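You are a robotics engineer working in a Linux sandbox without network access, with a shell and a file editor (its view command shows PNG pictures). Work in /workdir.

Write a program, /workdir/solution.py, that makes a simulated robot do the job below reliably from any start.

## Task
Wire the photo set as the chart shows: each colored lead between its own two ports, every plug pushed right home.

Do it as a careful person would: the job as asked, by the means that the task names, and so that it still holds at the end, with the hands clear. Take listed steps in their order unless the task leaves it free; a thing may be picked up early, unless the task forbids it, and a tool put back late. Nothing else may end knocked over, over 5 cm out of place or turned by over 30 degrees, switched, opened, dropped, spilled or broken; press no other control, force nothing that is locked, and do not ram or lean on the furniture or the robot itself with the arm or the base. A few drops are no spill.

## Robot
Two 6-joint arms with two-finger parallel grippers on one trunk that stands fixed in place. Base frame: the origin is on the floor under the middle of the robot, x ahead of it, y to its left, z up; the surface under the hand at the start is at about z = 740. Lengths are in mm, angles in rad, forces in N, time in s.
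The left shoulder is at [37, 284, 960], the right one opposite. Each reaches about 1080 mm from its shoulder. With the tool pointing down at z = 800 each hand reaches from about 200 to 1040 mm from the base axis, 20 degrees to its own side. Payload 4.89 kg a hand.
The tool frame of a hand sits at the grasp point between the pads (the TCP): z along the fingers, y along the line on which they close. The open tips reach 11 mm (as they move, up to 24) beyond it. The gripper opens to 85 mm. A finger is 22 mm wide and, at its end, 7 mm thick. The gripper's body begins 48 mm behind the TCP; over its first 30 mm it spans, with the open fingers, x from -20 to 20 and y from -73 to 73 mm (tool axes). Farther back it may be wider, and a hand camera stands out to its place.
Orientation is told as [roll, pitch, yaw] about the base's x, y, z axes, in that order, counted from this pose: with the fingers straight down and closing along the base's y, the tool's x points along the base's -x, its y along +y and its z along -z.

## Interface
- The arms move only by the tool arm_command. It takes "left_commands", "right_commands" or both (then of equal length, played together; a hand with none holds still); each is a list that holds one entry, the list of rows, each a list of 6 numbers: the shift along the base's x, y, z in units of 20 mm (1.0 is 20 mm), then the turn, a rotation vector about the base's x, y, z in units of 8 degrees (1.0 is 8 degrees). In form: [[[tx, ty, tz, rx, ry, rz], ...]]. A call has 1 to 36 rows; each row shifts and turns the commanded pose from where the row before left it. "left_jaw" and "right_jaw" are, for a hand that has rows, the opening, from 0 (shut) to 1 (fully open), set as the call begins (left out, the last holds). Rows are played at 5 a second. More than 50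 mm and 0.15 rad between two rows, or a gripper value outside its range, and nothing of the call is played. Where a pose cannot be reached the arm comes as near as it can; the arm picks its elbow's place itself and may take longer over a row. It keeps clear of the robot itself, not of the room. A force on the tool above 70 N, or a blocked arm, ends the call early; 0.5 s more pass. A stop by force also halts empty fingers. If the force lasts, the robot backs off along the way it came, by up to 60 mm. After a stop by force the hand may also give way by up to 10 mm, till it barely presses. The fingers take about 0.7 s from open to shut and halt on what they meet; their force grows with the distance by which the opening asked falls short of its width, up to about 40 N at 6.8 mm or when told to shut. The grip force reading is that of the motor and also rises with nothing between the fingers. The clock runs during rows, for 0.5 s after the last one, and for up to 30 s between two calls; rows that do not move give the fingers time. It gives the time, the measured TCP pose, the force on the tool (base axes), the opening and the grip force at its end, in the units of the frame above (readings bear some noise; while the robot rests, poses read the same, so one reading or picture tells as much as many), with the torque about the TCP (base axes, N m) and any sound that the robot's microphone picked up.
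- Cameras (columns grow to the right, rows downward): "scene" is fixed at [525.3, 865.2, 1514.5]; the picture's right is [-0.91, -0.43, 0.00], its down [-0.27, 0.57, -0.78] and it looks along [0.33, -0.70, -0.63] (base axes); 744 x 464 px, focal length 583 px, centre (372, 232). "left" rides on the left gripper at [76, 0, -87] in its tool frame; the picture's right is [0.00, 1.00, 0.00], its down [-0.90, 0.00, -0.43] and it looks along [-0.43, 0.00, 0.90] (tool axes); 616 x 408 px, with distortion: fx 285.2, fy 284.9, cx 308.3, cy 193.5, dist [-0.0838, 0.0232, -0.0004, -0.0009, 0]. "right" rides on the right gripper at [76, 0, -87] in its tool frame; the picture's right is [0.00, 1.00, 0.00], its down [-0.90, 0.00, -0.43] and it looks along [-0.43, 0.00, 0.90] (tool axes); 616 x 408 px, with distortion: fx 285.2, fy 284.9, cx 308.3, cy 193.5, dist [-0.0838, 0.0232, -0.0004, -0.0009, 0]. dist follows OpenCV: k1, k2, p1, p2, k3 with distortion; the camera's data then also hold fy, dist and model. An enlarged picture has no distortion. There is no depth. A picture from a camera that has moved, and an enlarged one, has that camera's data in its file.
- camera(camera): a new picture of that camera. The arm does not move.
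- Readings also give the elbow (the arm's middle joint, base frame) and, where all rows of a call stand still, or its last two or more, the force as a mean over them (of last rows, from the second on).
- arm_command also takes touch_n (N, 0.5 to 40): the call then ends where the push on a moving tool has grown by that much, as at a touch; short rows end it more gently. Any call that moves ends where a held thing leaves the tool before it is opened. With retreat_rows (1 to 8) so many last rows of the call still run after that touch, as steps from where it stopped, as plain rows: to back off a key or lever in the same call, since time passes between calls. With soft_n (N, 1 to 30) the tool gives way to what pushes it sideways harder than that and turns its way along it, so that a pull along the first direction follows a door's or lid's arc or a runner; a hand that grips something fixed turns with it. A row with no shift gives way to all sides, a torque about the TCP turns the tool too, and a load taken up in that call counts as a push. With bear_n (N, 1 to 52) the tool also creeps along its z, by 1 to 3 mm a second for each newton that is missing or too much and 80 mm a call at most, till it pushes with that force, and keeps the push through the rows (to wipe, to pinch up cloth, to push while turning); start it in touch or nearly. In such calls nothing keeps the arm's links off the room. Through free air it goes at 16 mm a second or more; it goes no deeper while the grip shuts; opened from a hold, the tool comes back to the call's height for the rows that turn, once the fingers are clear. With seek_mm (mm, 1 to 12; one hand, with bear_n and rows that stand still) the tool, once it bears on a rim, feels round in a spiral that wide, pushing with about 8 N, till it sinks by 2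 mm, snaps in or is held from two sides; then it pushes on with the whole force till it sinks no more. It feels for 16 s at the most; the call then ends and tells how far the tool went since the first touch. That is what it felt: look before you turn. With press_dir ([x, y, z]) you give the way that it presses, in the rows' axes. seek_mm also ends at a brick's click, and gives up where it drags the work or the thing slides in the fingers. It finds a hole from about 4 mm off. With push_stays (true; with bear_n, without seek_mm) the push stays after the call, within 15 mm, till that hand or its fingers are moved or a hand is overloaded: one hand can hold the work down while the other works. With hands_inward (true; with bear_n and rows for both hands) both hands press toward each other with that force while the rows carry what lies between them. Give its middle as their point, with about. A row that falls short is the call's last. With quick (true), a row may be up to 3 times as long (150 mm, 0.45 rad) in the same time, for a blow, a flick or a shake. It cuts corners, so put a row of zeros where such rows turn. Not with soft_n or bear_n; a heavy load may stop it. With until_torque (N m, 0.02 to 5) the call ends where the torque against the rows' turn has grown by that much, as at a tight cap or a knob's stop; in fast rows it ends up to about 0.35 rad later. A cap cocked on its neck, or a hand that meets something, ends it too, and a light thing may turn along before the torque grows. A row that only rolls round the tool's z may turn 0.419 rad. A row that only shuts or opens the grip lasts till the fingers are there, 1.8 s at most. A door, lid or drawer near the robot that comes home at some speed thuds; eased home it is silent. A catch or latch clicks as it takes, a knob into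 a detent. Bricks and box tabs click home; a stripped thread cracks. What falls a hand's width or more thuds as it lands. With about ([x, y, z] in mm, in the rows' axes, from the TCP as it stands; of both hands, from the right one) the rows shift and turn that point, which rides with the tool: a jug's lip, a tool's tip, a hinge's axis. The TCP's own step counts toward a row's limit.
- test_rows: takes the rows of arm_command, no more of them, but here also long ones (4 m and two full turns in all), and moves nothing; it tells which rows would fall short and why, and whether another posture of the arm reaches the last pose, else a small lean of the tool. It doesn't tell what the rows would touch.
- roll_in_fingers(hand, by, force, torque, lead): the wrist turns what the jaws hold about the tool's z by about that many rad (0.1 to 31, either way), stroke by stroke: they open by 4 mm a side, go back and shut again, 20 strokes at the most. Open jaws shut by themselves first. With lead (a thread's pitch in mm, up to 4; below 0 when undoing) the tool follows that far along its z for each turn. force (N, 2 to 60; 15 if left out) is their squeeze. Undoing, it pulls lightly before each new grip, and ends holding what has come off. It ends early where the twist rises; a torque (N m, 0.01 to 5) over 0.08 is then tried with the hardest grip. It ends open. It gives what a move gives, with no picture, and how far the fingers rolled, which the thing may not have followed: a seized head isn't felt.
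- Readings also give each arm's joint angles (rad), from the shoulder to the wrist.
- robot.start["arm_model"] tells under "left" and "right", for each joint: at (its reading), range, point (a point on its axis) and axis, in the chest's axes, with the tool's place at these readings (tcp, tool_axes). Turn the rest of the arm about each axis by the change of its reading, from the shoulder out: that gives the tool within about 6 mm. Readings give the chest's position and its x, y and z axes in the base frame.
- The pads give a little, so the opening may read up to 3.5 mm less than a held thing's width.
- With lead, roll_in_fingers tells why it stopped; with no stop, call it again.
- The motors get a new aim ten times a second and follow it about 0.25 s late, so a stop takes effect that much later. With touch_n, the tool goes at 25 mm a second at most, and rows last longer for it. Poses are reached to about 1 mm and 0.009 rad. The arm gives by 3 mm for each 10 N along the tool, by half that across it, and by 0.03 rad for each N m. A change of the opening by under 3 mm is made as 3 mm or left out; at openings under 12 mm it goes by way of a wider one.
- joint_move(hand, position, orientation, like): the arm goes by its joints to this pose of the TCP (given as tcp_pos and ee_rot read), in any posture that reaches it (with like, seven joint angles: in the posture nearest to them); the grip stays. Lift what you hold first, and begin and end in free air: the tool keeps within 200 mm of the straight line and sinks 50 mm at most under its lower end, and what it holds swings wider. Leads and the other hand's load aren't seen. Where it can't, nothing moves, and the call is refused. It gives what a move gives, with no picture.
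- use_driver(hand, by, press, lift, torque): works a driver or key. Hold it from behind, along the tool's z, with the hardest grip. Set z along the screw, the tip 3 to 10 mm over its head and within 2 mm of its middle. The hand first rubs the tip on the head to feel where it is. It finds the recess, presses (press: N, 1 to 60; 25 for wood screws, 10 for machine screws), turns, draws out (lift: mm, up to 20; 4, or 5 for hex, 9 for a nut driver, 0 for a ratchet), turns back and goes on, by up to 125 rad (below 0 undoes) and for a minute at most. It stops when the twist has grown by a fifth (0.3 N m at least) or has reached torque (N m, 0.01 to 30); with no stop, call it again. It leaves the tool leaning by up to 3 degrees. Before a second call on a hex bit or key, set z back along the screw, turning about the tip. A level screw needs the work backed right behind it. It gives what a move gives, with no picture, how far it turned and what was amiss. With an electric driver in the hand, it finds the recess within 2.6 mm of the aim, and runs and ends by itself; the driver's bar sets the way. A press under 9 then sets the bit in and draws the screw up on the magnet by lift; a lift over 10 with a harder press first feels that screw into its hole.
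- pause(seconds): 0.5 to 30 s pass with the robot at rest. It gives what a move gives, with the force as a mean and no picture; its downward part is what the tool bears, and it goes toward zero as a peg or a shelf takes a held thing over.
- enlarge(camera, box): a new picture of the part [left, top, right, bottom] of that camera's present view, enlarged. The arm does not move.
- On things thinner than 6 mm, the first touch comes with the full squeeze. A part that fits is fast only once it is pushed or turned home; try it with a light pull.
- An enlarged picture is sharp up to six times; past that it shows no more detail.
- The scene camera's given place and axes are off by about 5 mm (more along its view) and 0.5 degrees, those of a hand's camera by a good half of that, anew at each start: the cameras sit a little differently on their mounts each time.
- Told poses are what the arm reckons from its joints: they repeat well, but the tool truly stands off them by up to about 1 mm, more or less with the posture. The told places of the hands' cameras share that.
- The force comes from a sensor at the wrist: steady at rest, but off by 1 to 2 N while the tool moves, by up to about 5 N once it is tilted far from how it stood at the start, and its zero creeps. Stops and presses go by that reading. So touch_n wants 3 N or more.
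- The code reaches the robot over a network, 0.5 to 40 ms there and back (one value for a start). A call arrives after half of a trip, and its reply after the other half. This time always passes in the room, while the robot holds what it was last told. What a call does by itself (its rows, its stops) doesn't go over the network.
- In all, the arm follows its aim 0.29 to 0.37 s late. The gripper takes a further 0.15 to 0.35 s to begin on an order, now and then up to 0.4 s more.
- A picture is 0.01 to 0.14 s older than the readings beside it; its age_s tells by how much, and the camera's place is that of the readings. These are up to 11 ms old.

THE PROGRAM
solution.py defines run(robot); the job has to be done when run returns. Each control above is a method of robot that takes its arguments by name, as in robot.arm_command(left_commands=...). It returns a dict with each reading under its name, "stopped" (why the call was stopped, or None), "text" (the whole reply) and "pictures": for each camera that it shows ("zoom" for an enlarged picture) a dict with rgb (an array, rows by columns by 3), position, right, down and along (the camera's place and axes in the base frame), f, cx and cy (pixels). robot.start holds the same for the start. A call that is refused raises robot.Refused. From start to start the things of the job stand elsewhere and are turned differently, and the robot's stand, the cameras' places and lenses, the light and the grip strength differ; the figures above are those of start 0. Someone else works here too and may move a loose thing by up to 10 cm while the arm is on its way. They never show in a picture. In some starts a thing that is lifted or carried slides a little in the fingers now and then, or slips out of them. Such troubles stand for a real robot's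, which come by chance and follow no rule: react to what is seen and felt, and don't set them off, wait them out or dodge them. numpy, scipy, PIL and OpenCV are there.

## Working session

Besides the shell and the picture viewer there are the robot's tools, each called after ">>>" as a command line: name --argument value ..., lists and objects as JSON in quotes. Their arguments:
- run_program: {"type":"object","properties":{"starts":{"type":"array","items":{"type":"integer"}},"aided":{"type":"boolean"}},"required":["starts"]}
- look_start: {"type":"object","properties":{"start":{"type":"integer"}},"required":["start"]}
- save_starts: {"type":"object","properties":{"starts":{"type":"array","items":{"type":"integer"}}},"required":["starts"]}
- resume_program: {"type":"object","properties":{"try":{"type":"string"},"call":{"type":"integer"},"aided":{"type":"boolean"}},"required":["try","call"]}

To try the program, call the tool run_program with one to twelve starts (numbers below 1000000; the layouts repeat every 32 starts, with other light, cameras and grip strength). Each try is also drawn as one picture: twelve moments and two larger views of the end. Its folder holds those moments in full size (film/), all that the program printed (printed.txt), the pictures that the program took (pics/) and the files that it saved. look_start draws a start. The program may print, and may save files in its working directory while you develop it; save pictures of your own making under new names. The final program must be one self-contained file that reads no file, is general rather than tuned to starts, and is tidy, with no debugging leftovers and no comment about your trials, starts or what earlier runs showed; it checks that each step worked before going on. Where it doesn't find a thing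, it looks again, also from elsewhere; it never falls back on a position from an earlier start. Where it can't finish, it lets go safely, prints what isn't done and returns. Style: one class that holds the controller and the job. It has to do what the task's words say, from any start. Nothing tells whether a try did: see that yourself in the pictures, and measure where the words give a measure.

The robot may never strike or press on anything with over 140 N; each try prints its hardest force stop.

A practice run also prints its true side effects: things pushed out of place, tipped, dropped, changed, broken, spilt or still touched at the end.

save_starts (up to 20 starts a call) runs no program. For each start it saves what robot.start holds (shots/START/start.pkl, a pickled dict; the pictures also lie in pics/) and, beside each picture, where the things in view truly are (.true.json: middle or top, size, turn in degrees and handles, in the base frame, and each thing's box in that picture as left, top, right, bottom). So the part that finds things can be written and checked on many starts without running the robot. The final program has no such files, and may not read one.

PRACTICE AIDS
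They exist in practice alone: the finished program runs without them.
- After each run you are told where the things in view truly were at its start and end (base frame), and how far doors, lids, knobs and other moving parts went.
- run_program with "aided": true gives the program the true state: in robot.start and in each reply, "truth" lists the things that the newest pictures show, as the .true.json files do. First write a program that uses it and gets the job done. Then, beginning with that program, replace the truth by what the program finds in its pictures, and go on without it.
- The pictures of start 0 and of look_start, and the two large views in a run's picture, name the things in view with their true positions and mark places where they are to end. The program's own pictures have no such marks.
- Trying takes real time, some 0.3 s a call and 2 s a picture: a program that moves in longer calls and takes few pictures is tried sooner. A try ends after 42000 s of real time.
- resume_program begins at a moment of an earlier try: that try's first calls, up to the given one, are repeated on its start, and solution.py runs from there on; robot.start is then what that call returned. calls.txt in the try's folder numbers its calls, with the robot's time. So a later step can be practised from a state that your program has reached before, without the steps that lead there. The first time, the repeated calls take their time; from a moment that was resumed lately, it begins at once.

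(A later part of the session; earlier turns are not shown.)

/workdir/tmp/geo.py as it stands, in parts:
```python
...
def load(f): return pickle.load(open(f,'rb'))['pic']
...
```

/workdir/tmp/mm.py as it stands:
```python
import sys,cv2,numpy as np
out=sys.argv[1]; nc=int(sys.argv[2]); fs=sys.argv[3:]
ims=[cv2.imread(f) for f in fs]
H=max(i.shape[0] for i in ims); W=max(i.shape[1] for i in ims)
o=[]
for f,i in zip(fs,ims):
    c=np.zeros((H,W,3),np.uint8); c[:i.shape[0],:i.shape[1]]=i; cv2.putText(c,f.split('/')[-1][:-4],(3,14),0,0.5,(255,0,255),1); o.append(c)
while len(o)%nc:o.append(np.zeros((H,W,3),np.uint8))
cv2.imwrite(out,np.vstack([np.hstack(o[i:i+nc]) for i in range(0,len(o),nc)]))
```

```bash
cd /workdir && cat tmp/kin.py && cat tmp/base2.py && cat tmp/tp.py && cat solution.py | head -80
```

```text
import numpy as np
from scipy.spatial.transform import Rotation as Rot
def rot(axis,a):
    x,y,z=axis; K=np.array([[0,-z,y],[z,0,-x],[-y,x,0]]); return np.eye(3)+np.sin(a)*K+(1-np.cos(a))*K@K
class Arm:
    def __init__(s,start,h):
        m=start['arm_model'][h]; C=np.array(start['chest axes']).T; o=np.array(start['chest position'])
        s.idx=[0,1,3,4,5,6]
        s.at=np.array(m['at'])[s.idx]; s.rng=np.array(m['range'])[s.idx]
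        s.pt=np.array(m['point'])[s.idx]@C.T+o; ax=np.array(m['axis'])[s.idx]@C.T; s.ax=ax/np.linalg.norm(ax,axis=1)[:,None]
        s.tcp=C@np.array(m['tcp'])+o; s.R=C@np.array(m['tool_axes']).T
    def fk(s,q):
        R=np.eye(3);t=np.zeros(3);P=[];A=[]
        for i in range(6):
            P.append(R@s.pt[i]+t);A.append(R@s.ax[i])
            Ri=rot(s.ax[i],q[i]-s.at[i]); t=t+R@(s.pt[i]-Ri@s.pt[i]); R=R@Ri
        return R@s.tcp+t,R@s.R,np.array(P),np.array(A)
    def ik(s,p,R,q):
        q=np.array(q,float)
        for it in range(40):
            p1,R1,P,A=s.fk(q)
            e=np.r_[p-p1,200*Rot.from_matrix(R@R1.T).as_rotvec()]
            if np.linalg.norm(e)<0.1: return q
            J=np.r_[np.cross(A,p1-P).T,200*A.T]
            dq=np.linalg.solve(J.T@J+4*np.eye(6),J.T@e)
            q+=dq*min(1,0.4/np.abs(dq).max())
        return None
import numpy as np
from scipy.spatial.transform import Rotation as Rot
def rot(axis,a):
    x,y,z=axis; K=np.array([[0,-z,y],[z,0,-x],[-y,x,0]]); return np.eye(3)+np.sin(a)*K+(1-np.cos(a))*K@K
class Arm:
    def __init__(s,start,h):
        m=start['arm_model'][h]; C=np.array(start['chest axes']).T; o=np.array(start['chest position'])
        s.idx=[0,1,3,4,5,6]
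        s.at=np.array(m['at'])[s.idx]; s.rng=np.array(m['range'])[s.idx]
        s.pt=np.array(m['point'])[s.idx]@C.T+o; ax=np.array(m['axis'])[s.idx]@C.T; s.ax=ax/np.linalg.norm(ax,axis=1)[:,None]
        s.tcp=C@np.array(m['tcp'])+o; s.R=C@np.array(m['tool_axes']).T
    def fk(s,q):
        R=np.eye(3);t=np.zeros(3);P=[];A=[]
        for i in range(6):
            P.append(R@s.pt[i]+t);A.append(R@s.ax[i])
            Ri=rot(s.ax[i],q[i]-s.at[i]); t=t+R@(s.pt[i]-Ri@s.pt[i]); R=R@Ri
        return R@s.tcp+t,R@s.R,np.array(P),np.array(A)
    def ik(s,p,R,q):
        q=np.array(q,float)
        for it in range(40):
            p1,R1,P,A=s.fk(q)
            e=np.r_[p-p1,200*Rot.from_matrix(R@R1.T).as_rotvec()]
            if np.linalg.norm(e)<0.1: return q
            J=np.r_[np.cross(A,p1-P).T,200*A.T]
            dq=np.linalg.solve(J.T@J+4*np.eye(6),J.T@e)
            q+=dq*min(1,0.4/np.abs(dq).max())
        return None
import cv2, pickle
np.set_printoptions(precision=2,suppress=True,linewidth=160)
R0=np.diag([-1.,1.,-1.]); Z=np.array([0,0,1.])
def rpy2R(r): return Rot.from_euler('xyz',r).as_matrix()@R0
class B:
    def __init__(s,robot):
        s.r=robot; s.last=robot.start; s.n=0
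        s.A={h:Arm(robot.start if 'arm_model' in robot.start else pickle.load(open('/workdir/shots/0/start.pkl','rb')),h) for h in('left','right')}
    def pose(s,h): return np.array(s.last[h+'_tcp_pos'],float), rpy2R(s.last[h+'_ee_rot'])
    def q(s,h): return np.array(s.last[h+'_joint angles'])[[0,1,3,4,5,6]]
    def play(s,h,path,jaw=None,**k):
        p0,Ra=s.pose(h); rows=[]
        for p,R in path:
            rows.append(list(map(float,np.r_[(p-p0)/20,Rot.from_matrix(R@Ra.T).as_rotvec()/np.radians(8)]))); p0,Ra=p,R
        while rows:
            a={h+'_commands':[rows[:36]]}; rows=rows[36:]
            if jaw is not None:a[h+'_jaw']=jaw
            s.last=s.r.arm_command(**a,**k)
            if s.last['stopped']: print('STOP',s.last['stopped']); break
        p1,R1=s.pose(h)
        print('move',h,np.round(p,1),'err',p1-p,np.round(Rot.from_matrix(R1@R.T).as_rotvec()*1000),'F',s.last[h+'_contact_force'],'w',s.last[h+'_grip_width'],'t',s.last['time'])
        if np.linalg.norm(p1-p)>8 and not k: raise RuntimeError('short '+s.last['text'])
    def move(s,h,p,R=None,jaw=None,step=40,ang=0.13,**k):
        p0,Ra=s.pose(h); p=np.array(p,float)
        if R is None:R=Ra
        rv=Rot.from_matrix(R@Ra.T).as_rotvec()
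        n=max(1,int(np.ceil(max(np.linalg.norm(p-p0)/step,np.linalg.norm(rv)/ang))))
        path=[(p0+(p-p0)*i/n,Rot.from_rotvec(rv*i/n).as_matrix()@Ra) for i in range(1,n+1)]
        q=s.q(h)
        for a,b in path:
            q=s.A[h].ik(a,b,q)
            if q is None: raise RuntimeError('no ik')
        s.play(h,path,jaw,**k)
    def go(s,h,p,R,jaw=None,zmin=0):
        A=s.A[h]; p=np.array(p,float); q0=s.q(h); q1=A.ik(p,R,A.at)
        if q1 is None: raise RuntimeError('no ik')
        n=max(2,int(np.abs(q1-q0).sum()/0.1))
        path=[A.fk(q0+(q1-q0)*i/n)[:2] for i in range(1,n)]+[(p,R)]
        print('min z',min(a[2] for a,b in path))
        s.play(h,path,jaw)
    def save(s,pic,name):
        pickle.dump(dict(pic=pic,state={k:v for k,v in s.last.items() if k!='pictures'}),open(name+'.pkl','wb'))
        cv2.imwrite(name+'.png',pic['rgb'][:,:,::-1])
    def cam(s,c,name):
        r=s.r.camera(camera=c); p=r['pictures'][c]; s.save(p,name); return p
    def zoom(s,c,box,name):
        r=s.r.enlarge(camera=c,box=[int(b) for b in box]); p=r['pictures']['zoom']; s.save(p,name); return p
    def zoomat(s,c,P,half,name):
        p=s.r.start['pictures']['scene']
        v=np.array(P)-p['position']; u=p['cx']+p['f']*(v@p['right'])/(v@p['along']); w=p['cy']+p['f']*(v@p['down'])/(v@p['along'])
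        return s.zoom(c,[max(0,u-half*1.5),max(0,w-half),min(744,u+half*1.5),min(464,w+half)],name)
    def truth(s,col=''):
        r=s.r.camera(camera='scene')
        T=[t for t in r['truth'] if 'plug' in t['name'] and col in t['name']]
        for t in T: print('   ',t['name'],t['centre'],t.get('yaw'),t.get('tilt'),t.get('foot_top_z'))
        return T
def toolR(d,up,a):
    z=d*np.cos(a)-up*np.sin(a); x=d*np.sin(a)+up*np.cos(a)
    return np.c_[x,np.cross(z,x),z]
def pick(b,h,centre,yaw,a,w=13):
    d=np.array([np.cos(np.radians(yaw+90)),np.sin(np.radians(yaw+90)),0])
    front=np.array([centre[0],centre[1],746.5])+11*d
    R=toolR(d,Z,a)
    corner=front-16*d; corner[2]=741.0
    p=corner-R@np.array([-11,0,24.])
    b.go(h,p+[0,0,110],R,jaw=(w+18)/85)
    b.move(h,p+[0,0,10],R)
    b.move(h,p,R,step=4)
    b.last=b.r.arm_command(**{h+'_commands':[[[0]*6]*4],h+'_jaw':0})
    print('grip',b.last[h+'_grip_width'],b.last[h+'_gripper_force'],b.last[h+'_contact_force'])
    p1,R1=b.pose(h)
    return R1.T@(front+9*d-p1)
def insert(b,h,tip,port,u,a,tag,force=30):
    R=toolR(-Z,np.array(u,float),a)
    p=np.array(port)-R@tip
    b.go(h,p+[0,0,60],R)
    b.move(h,p+[0,0,3],R,step=20)
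    b.cam(h,tag+'0')
    b.zoomat('scene',port,50,tag+'1')
    b.last=b.r.arm_command(**{h+'_commands':[[[0]*6]*3]},bear_n=force,seek_mm=5,press_dir=[0,0,-1])
    print( b.last['stopped'], b.pose(h)[0]+b.pose(h)[1]@tip, b.last[h+'_contact_force'],b.last[h+'_wrist_torque'])
    print({k:v for k,v in b.last.items() if not k.startswith(('left_','right_','chest','text','truth'))})
    b.cam(h,tag+'2')
    b.zoomat('scene',port,50,tag+'3')
    b.last=b.r.arm_command(**{h+'_commands':[[[0]*6]*4],h+'_jaw':30/85})
    p,R=b.pose(h)
    b.move(h,p-R[:,2]*60)
    b.move(h,p-R[:,2]*60+[-50,0,100])
CAM=np.array([76,0,-87.])
def view(target,dist,yaw,pitch,off=0.25):
    R=rot(Z,np.radians(yaw))@rot([0,1,0],np.radians(pitch))@R0
    ang=np.arctan2(0.43,0.9)-off
    ray=R@np.array([-np.sin(ang),0,np.cos(ang)])
    return np.array(target)-dist*ray-R@CAM,R
import sys,glob,pickle,time,json
src=open('../src/00_head.py').read()+'''class J:
    def pose(s,h): return np.array(s.state[h+'_tcp_pos']),Rotation.from_euler('xyz',s.state[h+'_ee_rot']).as_matrix()@TOOL_DOWN
    def opening(s,h): return s.state[h+'_grip_width']
    def call(s,*a,**k): pass
    def note(s,*a): N.append(a[2:])
'''+open('../src/30_see.py').read()
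N=[]; exec(src); np.set_printoptions(precision=1,suppress=True,linewidth=170)
def view(j,f,h):
    d=pickle.load(open(f,'rb')); j.state=dict(d['state'],pictures={h:d['pic']}); return j.take(h)
for d in sorted(glob.glob('../runs/008_*')):
    j=J(); j.mount={h:np.zeros(6) for h in HANDS}; j.white={}; j.wired=set(); t0=time.time()
    S=[(v,j.match_ports(v)) for v in (view(j,f'{d}/{h}{i}.pkl',h) for h in HANDS for i in (0,1,2,4))]
    e=j.calibrate([s for s in S if s[1]]); t1=time.time()
    n=d.split('start')[1]; T={tuple(t['centre']):t for c in ('scene','left','right') for t in json.load(open(f'../shots/{n}/pics/000_{c}.true.json'))['things'] if 'plug' in t['name']}
    out=[]
    for h,cols in(('left',('yellow','green')),('right',('red','blue'))):
        V=[view(j,f'{d}/{h}{i}.pkl',h) for i in (4,5,6)]
        for c in cols:
            for p in j.find_plugs(V,c):
                m=p.centre+p.axes[:,0]*4.75; t=min(T.values(),key=lambda t:np.linalg.norm(m-t['centre']))
                dy=(np.degrees(np.arctan2(p.axes[1,0],p.axes[0,0]))-90-t['yaw']+180)%360-180
                out.append(np.r_[(m-t['centre'])@axes_along(p.axes[:,0],UP),dy,np.degrees(np.arcsin(p.axes[2,0])),np.degrees(np.arcsin(p.axes[2,1])),p.fit*100])
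    o=np.array(out)
    print(n,[len(s[1]) for s in S],'%.2f'%e,j.origin,len(o),'mean',o.mean(0),'max',np.abs(o[:,:6]).max(0),o[:,6].min().round(),'t %.1f %.1f'%(t1-t0,time.time()-t1))
N=np.array(N); print(N[np.argsort(-N[:,0])[:8]].tolist())
import numpy as np
from scipy.spatial.transform import Rotation as Rot
def rot(axis,a):
    x,y,z=axis; K=np.array([[0,-z,y],[z,0,-x],[-y,x,0]]); return np.eye(3)+np.sin(a)*K+(1-np.cos(a))*K@K
class Arm:
    def __init__(s,start,h):
        m=start['arm_model'][h]; C=np.array(start['chest axes']).T; o=np.array(start['chest position'])
        s.idx=[0,1,3,4,5,6]
        s.at=np.array(m['at'])[s.idx]; s.rng=np.array(m['range'])[s.idx]
        s.pt=np.array(m['point'])[s.idx]@C.T+o; ax=np.array(m['axis'])[s.idx]@C.T; s.ax=ax/np.linalg.norm(ax,axis=1)[:,None]
        s.tcp=C@np.array(m['tcp'])+o; s.R=C@np.array(m['tool_axes']).T
    def fk(s,q):
        R=np.eye(3);t=np.zeros(3);P=[];A=[]
        for i in range(6):
            P.append(R@s.pt[i]+t);A.append(R@s.ax[i])
            Ri=rot(s.ax[i],q[i]-s.at[i]); t=t+R@(s.pt[i]-Ri@s.pt[i]); R=R@Ri
        return R@s.tcp+t,R@s.R,np.array(P),np.array(A)
    def ik(s,p,R,q):
        q=np.array(q,float)
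        for it in range(40):
            p1,R1,P,A=s.fk(q)
            e=np.r_[p-p1,200*Rot.from_matrix(R@R1.T).as_rotvec()]
            if np.linalg.norm(e)<0.1: return q
            J=np.r_[np.cross(A,p1-P).T,200*A.T]
            dq=np.linalg.solve(J.T@J+4*np.eye(6),J.T@e)
            q+=dq*min(1,0.4/np.abs(dq).max())
        return None
import cv2, pickle
np.set_printoptions(precision=2,suppress=True,linewidth=160)
R0=np.diag([-1.,1.,-1.]); Z=np.array([0,0,1.])
def rpy2R(r): return Rot.from_euler('xyz',r).as_matrix()@R0
class B:
    def __init__(s,robot):
        s.r=robot; s.last=robot.start; s.n=0
        s.A={h:Arm(robot.start if 'arm_model' in robot.start else pickle.load(open('/workdir/shots/0/start.pkl','rb')),h) for h in('left','right')}
    def pose(s,h): return np.array(s.last[h+'_tcp_pos'],float), rpy2R(s.last[h+'_ee_rot'])
    def q(s,h): return np.array(s.last[h+'_joint angles'])[[0,1,3,4,5,6]]
    def play(s,h,path,jaw=None,**k):
        p0,Ra=s.pose(h); rows=[]
        for p,R in path:
            rows.append(list(map(float,np.r_[(p-p0)/20,Rot.from_matrix(R@Ra.T).as_rotvec()/np.radians(8)]))); p0,Ra=p,R
        while rows:
            a={h+'_commands':[rows[:36]]}; rows=rows[36:]
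            if jaw is not None:a[h+'_jaw']=jaw
            s.last=s.r.arm_command(**a,**k)
            if s.last['stopped']: print('STOP',s.last['stopped']); break
        p1,R1=s.pose(h)
        print('move',h,np.round(p,1),'err',p1-p,np.round(Rot.from_matrix(R1@R.T).as_rotvec()*1000),'F',s.last[h+'_contact_force'],'w',s.last[h+'_grip_width'],'t',s.last['time'])
        if np.linalg.norm(p1-p)>8 and not k: raise RuntimeError('short '+s.last['text'])
    def move(s,h,p,R=None,jaw=None,step=40,ang=0.13,**k):
        p0,Ra=s.pose(h); p=np.array(p,float)
        if R is None:R=Ra
        rv=Rot.from_matrix(R@Ra.T).as_rotvec()
        n=max(1,int(np.ceil(max(np.linalg.norm(p-p0)/step,np.linalg.norm(rv)/ang))))
        path=[(p0+(p-p0)*i/n,Rot.from_rotvec(rv*i/n).as_matrix()@Ra) for i in range(1,n+1)]
        q=s.q(h)
        for a,b in path:
            q=s.A[h].ik(a,b,q)
            if q is None: raise RuntimeError('no ik')
        s.play(h,path,jaw,**k)
    def go(s,h,p,R,jaw=None,zmin=0):
        A=s.A[h]; p=np.array(p,float); q0=s.q(h); q1=A.ik(p,R,A.at)
        if q1 is None: raise RuntimeError('no ik')
        n=max(2,int(np.abs(q1-q0).sum()/0.1))
        path=[A.fk(q0+(q1-q0)*i/n)[:2] for i in range(1,n)]+[(p,R)]
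        print('min z',min(a[2] for a,b in path))
        s.play(h,path,jaw)
    def save(s,pic,name):
        pickle.dump(dict(pic=pic,state={k:v for k,v in s.last.items() if k!='pictures'}),open(name+'.pkl','wb'))
        cv2.imwrite(name+'.png',pic['rgb'][:,:,::-1])
    def cam(s,c,name):
        r=s.r.camera(camera=c); p=r['pictures'][c]; s.save(p,name); return p
    def zoom(s,c,box,name):
        r=s.r.enlarge(camera=c,box=[int(b) for b in box]); p=r['pictures']['zoom']; s.save(p,name); return p
    def zoomat(s,c,P,half,name):
        p=s.r.start['pictures']['scene']
        v=np.array(P)-p['position']; u=p['cx']+p['f']*(v@p['right'])/(v@p['along']); w=p['cy']+p['f']*(v@p['down'])/(v@p['along'])
        return s.zoom(c,[max(0,u-half*1.5),max(0,w-half),min(744,u+half*1.5),min(464,w+half)],name)
    def truth(s,col=''):
        r=s.r.camera(camera='scene')
```

View /workdir/start0/pics/000_scene.png

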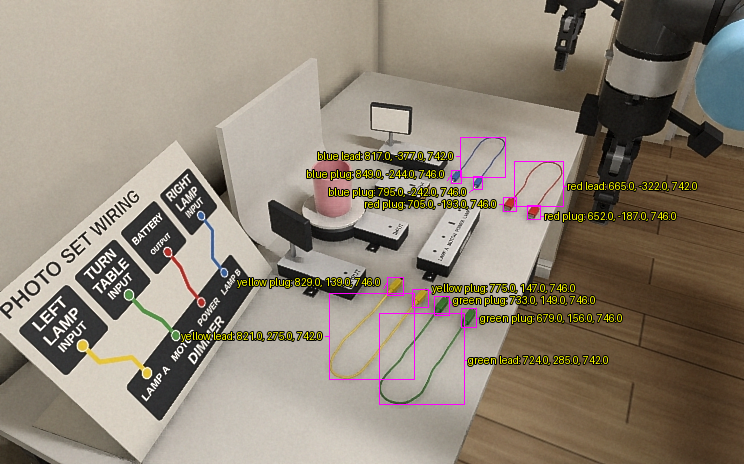

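```bash
cd /workdir && ls runs/007_start0 runs/006_start0 runs/007_start0/pics && cat runs/007_start0/printed.txt | head -60; python3 - <<'E'
import pickle
s=pickle.load(open('shots/0/start.pkl','rb'))
print(s.keys())
import numpy as np
np.set_printoptions(precision=2,suppress=True)
for k,v in s['arm_model']['left'].items(): print(k,np.array(v))
E
```

```text
runs/006_start0:
a0.pkl
a0.png
a1.pkl
a1.png
a2.pkl
a2.png
a3.pkl
a3.png
b0.pkl
b0.png
b1.pkl
b1.png
b2.pkl
b2.png
b3.pkl
b3.png
b4.pkl
b4.png
calls.txt
film
film.png
pics
printed.txt
solution.py

runs/007_start0:
a2.pkl
a2.png
a3.pkl
a3.png
b0.pkl
b0.png
b1.pkl
b1.png
b2.pkl
b2.png
b3.pkl
b3.png
b4.pkl
b4.png
calls.txt
film
film.png
pics
printed.txt
solution.py

runs/007_start0/pics:
000_left.json
000_left.png
000_right.json
000_right.png
000_scene.json
000_scene.png
008_left.json
008_left.png
010_left.json
010_left.png
011_scene.json
011_scene.png
015_left.json
015_left.png
016_zoom.json
016_zoom.png
019_left.json
019_left.png
020_zoom.json
020_zoom.png
024_scene.json
024_scene.png
025_zoom.json
025_zoom.png
min z 874.4439936974898
move left [831.4 156.  874.4] err [ 0.41  0.13 -0.04] [ 0. -1. -2.] F [-3.3, -2.1, -0.3] w 30.9 t 8.8
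move left [831.4 156.  774.4] err [0.51 0.03 0.16] [-3. -1. -3.] F [-2.7, -2.4, -0.6] w 30.9 t 10.1
move left [831.4 156.  764.4] err [-0.79 -0.27 -0.14] [ 0. -1.  7.] F [-2.7, -2.6, 0.1] w 30.9 t 11.4
grip 12.9 39.6 [-2.7, -2.4, 0.3]
[ 8.63 -0.49 39.92]
move left [830.6 155.7 844.3] err [ 0.3  0.  -0.2] [0. 0. 0.] F [-3.0, -2.3, -0.9] w 12.9 t 14.8
    yellow plug [775.0, 147.0, 746.0] 172.0 90 [740.0, 753.0]
    yellow plug [829.0, 139.0, 827.0] 172.0 90 [820.0, 833.0]
min z 810.3655249627544
move left [898.6 180.2 873.3] err [-0.42  0.31  0.43] [ 3. -2.  6.] F [0.1, -1.3, -0.2] w 13.3 t 22.9
move left [898.6 180.2 816.3] err [-0.22  0.41  0.13] [ 2. -2. -4.] F [0.5, -1.1, 0.4] w 13.3 t 24.2
stopped in row 3 (left hand): it sank and bears again, or is held from two sides; the commanded pose is now the measured one [916.6  179.22 764.13] [-2.8, -2.4, 4.7] [0.13, -0.03, 0.1]
{'stopped': 'stopped in row 3 (left hand): it sank and bears again, or is held from two sides; the commanded pose is now the measured one', 'time': 29.4, "left joints allow a turn about the tool's z of": [3.142, -2.793], 'the left tool went since the first touch': [-1.5, 0.1, -6.4], 'heard': 'snap', 'stopped in row 3 (left hand)': 'it sank and bears again, or is held from two sides; the commanded pose is now the measured one', 'pictures': {}}
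move left [857.  180.  844.9] err [-0.05 -0.24 -1.23] [-0. -3.  0.] F [0.1, -1.5, 0.7] w 29.6 t 33.1
move left [807.  180.  944.9] err [ 0.15  0.36 -0.13] [ 0.  3. -0.] F [-0.2, -1.7, 0.3] w 29.6 t 34.4
    yellow plug [768.0, 153.0, 746.0] -29.0 90 [740.0, 753.0]
    yellow plug [915.0, 180.0, 784.0] 90.0 0 [765.0, 804.0]
dict_keys(['stopped', 'text', 'time', 'left_tcp_pos', 'left_ee_rot', 'left_contact_force', 'left_wrist_torque', 'left_grip_width', 'left_gripper_force', 'left_joint angles', 'left_elbow', 'right_tcp_pos', 'right_ee_rot', 'right_contact_force', 'right_wrist_torque', 'right_grip_width', 'right_gripper_force', 'right_joint angles', 'right_elbow', 'chest position', 'chest axes', 'pictures', 'arm_model'])
at [0.17 0.01 0.   1.7  1.71 1.57 0.17]
range [[-2.97  2.97]
 [-1.66  1.95]
 [ 0.    0.  ]
 [ 0.03  2.86]
 [-1.15  4.76]
 [-2.97  2.97]
 [-3.05  3.05]]
point [[ 60.  420.    0. ]
 [ 36.9 283.9   0. ]
 [ 36.9 283.9   0. ]
 [ 61.1 412.7 425. ]
 [444.  347.8 371.4]
 [422.8 222.6 371.4]
 [521.4 205.8 271.4]]
axis [[ 0.    0.   -1.  ]
 [ 0.17  0.99  0.  ]
 [ 0.    0.    0.  ]
 [ 0.17  0.99  0.  ]
 [-0.17 -0.99  0.  ]
 [ 0.99 -0.17  0.  ]
 [-0.    0.    1.  ]]
slides [False False False False False False False]
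tcp [521.5 205.8 129.4]
tool_axes [[-1.  0. -0.]
 [ 0.  1. -0.]
 [ 0. -0. -1.]]
```

```bash
cd /workdir && python3 tmp/mm.py tmp/v.png 3 runs/007_start0/{a2,a3,b0,b1,b2,b4}.png; nproc; free -g
```

```text
2
               total        used        free      shared  buff/cache   available
Mem:               3           0           3           0           0           3
Swap:              0           0           0
```

View /workdir/tmp/v.png

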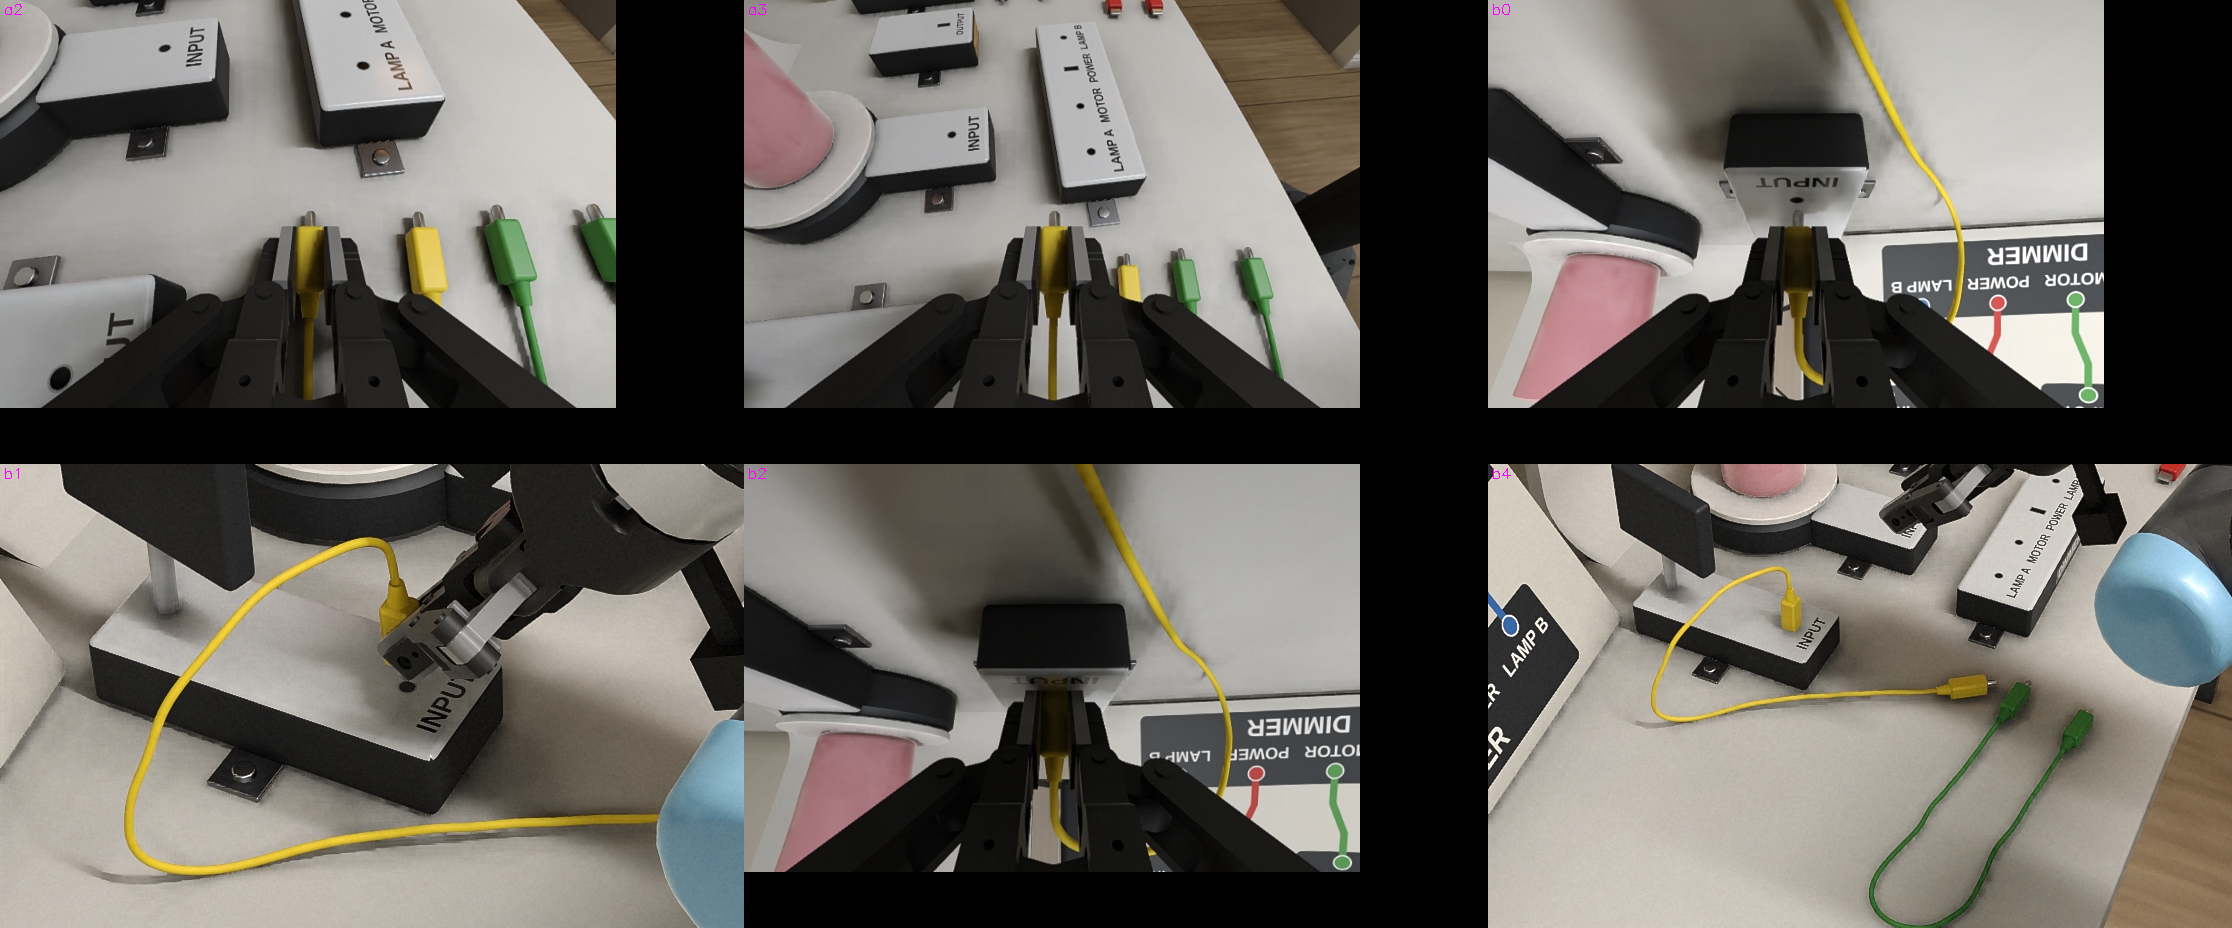

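```bash
cd /workdir && python3 - <<'E'
import pickle,numpy as np
np.set_printoptions(precision=2,suppress=True)
for n in (0,5,9):
    s=pickle.load(open(f'shots/{n}/start.pkl','rb'))
    print(n,s['chest position'],s['chest axes'],s['left_tcp_pos'],s['right_tcp_pos'],s['left_ee_rot'],s['right_ee_rot'])
s=pickle.load(open('shots/0/start.pkl','rb'))
for k,v in s['arm_model']['right'].items(): print(k,np.array(v).round(2).tolist())
import json
for t in json.load(open('shots/0/pics/000_scene.true.json'))['things']: print(t)
A=np.array([np.r_[pickle.load(open(f'shots/{n}/start.pkl','rb'))['chest position'],pickle.load(open(f'shots/{n}/start.pkl','rb'))['left_tcp_pos'],pickle.load(open(f'shots/{n}/start.pkl','rb'))['right_tcp_pos']] for n in range(32)])
print(A.min(0),A.max(0))
E
```

```text
0 [-0.1, 0.1, 959.9] [[1.0, -0.0004, 0.0], [0.0004, 1.0, 0.0], [0.0, 0.0, 1.0]] [521.3, 205.7, 1089.3] [665.9, -298.7, 1053.2] [0.0, 0.0, 0.0] [0.0, -0.002, 0.0]
5 [0.0, 0.0, 960.1] [[1.0, -0.0004, 0.0], [0.0004, 1.0, 0.0], [0.0, 0.0, 1.0]] [529.3, 184.7, 988.4] [509.8, -233.3, 1078.1] [0.0, -0.002, -0.002] [0.0, -0.003, -0.002]
9 [0.1, 0.1, 960.0] [[1.0, -0.0004, 0.0], [0.0004, 1.0, 0.0], [0.0, 0.0, 1.0]] [563.7, 301.1, 1012.8] [529.3, -183.9, 1058.1] [0.0, 0.0, -0.002] [0.002, -0.001, -0.002]
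at [-0.02, 0.28, 0.0, 1.48, 1.76, 1.57, -0.02]
range [[-2.97, 2.97], [-1.66, 1.95], [0.0, 0.0], [0.03, 2.86], [-1.15, 4.76], [-2.97, 2.97], [-3.05, 3.05]]
point [[60.0, -420.0, 0.0], [62.8, -282.0, 0.0], [62.8, -282.0, 0.0], [178.3, -415.4, 408.2], [563.4, -423.2, 335.3], [565.9, -296.2, 335.3], [666.0, -298.3, 235.4]]
axis [[0.0, 0.0, 1.0], [0.02, 1.0, 0.0], [0.0, 0.0, 0.0], [0.02, 1.0, 0.0], [-0.02, -1.0, 0.0], [-1.0, 0.02, -0.0], [0.0, -0.0, -1.0]]Traceback (most recent call last):
  File "<stdin>", line 7, in <module>
numpy._core._exceptions._UFuncOutputCastingError: Cannot cast ufunc 'multiply' output from dtype('float64') to dtype('bool') with casting rule 'same_kind'
```

```bash
cd /workdir && python3 - <<'E'
import pickle,numpy as np
np.set_printoptions(precision=2,suppress=True)
s=pickle.load(open('shots/0/start.pkl','rb'))
print(s['arm_model']['right']['tcp'],s['arm_model']['right']['tool_axes'])
import json
for t in json.load(open('shots/0/pics/000_scene.true.json'))['things']: print(t)
S=[pickle.load(open(f'shots/{n}/start.pkl','rb')) for n in range(32)]
A=np.array([np.r_[s['chest position'],s['left_tcp_pos'],s['right_tcp_pos'],s['left_grip_width']] for s in S])
print(A.min(0),A.max(0))
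E
```

```text
[666.2, -298.4, 93.3] [[-1.0, -0.0002, -0.001], [-0.0002, 1.0, -0.0005], [0.001, -0.0005, -1.0]]
{'name': 'yellow lead', 'centre': [821.0, 275.0, 742.0], 'corners': [[833.0, 167.0, 746.0], [849.0, 360.0, 742.0], [814.0, 363.0, 742.0], [779.0, 175.0, 746.0]], 'top_z': 746.0, 'box': [329, 293, 414, 379]}
{'name': 'yellow plug', 'centre': [775.0, 147.0, 746.0], 'size': [13.0, 13.0, 40.0], 'yaw': 172.0, 'tilt': 90, 'foot_top_z': [740.0, 753.0], 'box': [412, 289, 428, 307]}
{'name': 'yellow plug', 'centre': [829.0, 139.0, 746.0], 'size': [13.0, 13.0, 40.0], 'yaw': 172.0, 'tilt': 90, 'foot_top_z': [740.0, 753.0], 'box': [387, 277, 403, 295]}
{'name': 'green lead', 'centre': [724.0, 285.0, 742.0], 'corners': [[737.0, 177.0, 746.0], [758.0, 364.0, 742.0], [714.0, 368.0, 742.0], [683.0, 184.0, 746.0]], 'top_z': 746.0, 'box': [379, 313, 464, 404]}
{'name': 'green plug', 'centre': [679.0, 156.0, 746.0], 'size': [13.0, 13.0, 40.0], 'yaw': 172.0, 'tilt': 90, 'foot_top_z': [740.0, 753.0], 'box': [461, 308, 476, 327]}
{'name': 'green plug', 'centre': [733.0, 149.0, 746.0], 'size': [13.0, 13.0, 40.0], 'yaw': 172.0, 'tilt': 90, 'foot_top_z': [740.0, 753.0], 'box': [434, 296, 449, 315]}
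{'name': 'red lead', 'centre': [665.0, -322.0, 742.0], 'corners': [[671.0, -410.0, 742.0], [702.0, -220.0, 746.0], [649.0, -214.0, 746.0], [637.0, -404.0, 742.0]], 'top_z': 746.0, 'box': [514, 161, 563, 206]}
{'name': 'red plug', 'centre': [652.0, -187.0, 746.0], 'size': [18.0, 13.0, 39.0], 'yaw': -6.0, 'tilt': 90, 'foot_top_z': [740.0, 753.0], 'box': [527, 205, 540, 219]}
{'name': 'red plug', 'centre': [705.0, -193.0, 746.0], 'size': [18.0, 13.0, 39.0], 'yaw': -6.0, 'tilt': 90, 'foot_top_z': [740.0, 753.0], 'box': [503, 197, 516, 211]}
{'name': 'blue lead', 'centre': [817.0, -377.0, 742.0], 'corners': [[834.0, -462.0, 742.0], [848.0, -272.0, 746.0], [794.0, -270.0, 746.0], [794.0, -463.0, 742.0]], 'top_z': 746.0, 'box': [460, 137, 505, 177]}
{'name': 'blue plug', 'centre': [795.0, -242.0, 746.0], 'size': [13.0, 13.0, 40.0], 'yaw': -2.0, 'tilt': 90, 'foot_top_z': [740.0, 753.0], 'box': [473, 176, 482, 189]}
{'name': 'blue plug', 'centre': [849.0, -244.0, 746.0], 'size': [13.0, 13.0, 40.0], 'yaw': -2.0, 'tilt': 90, 'foot_top_z': [740.0, 753.0], 'box': [451, 170, 461, 183]}
[  -0.2   -0.2  959.8  507.7  184.7  988.4  508.5 -379.7  994.8   85. ] [   0.2    0.3  960.2  712.   468.9 1090.3  713.8  -80.6 1096.5   85.3]
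```

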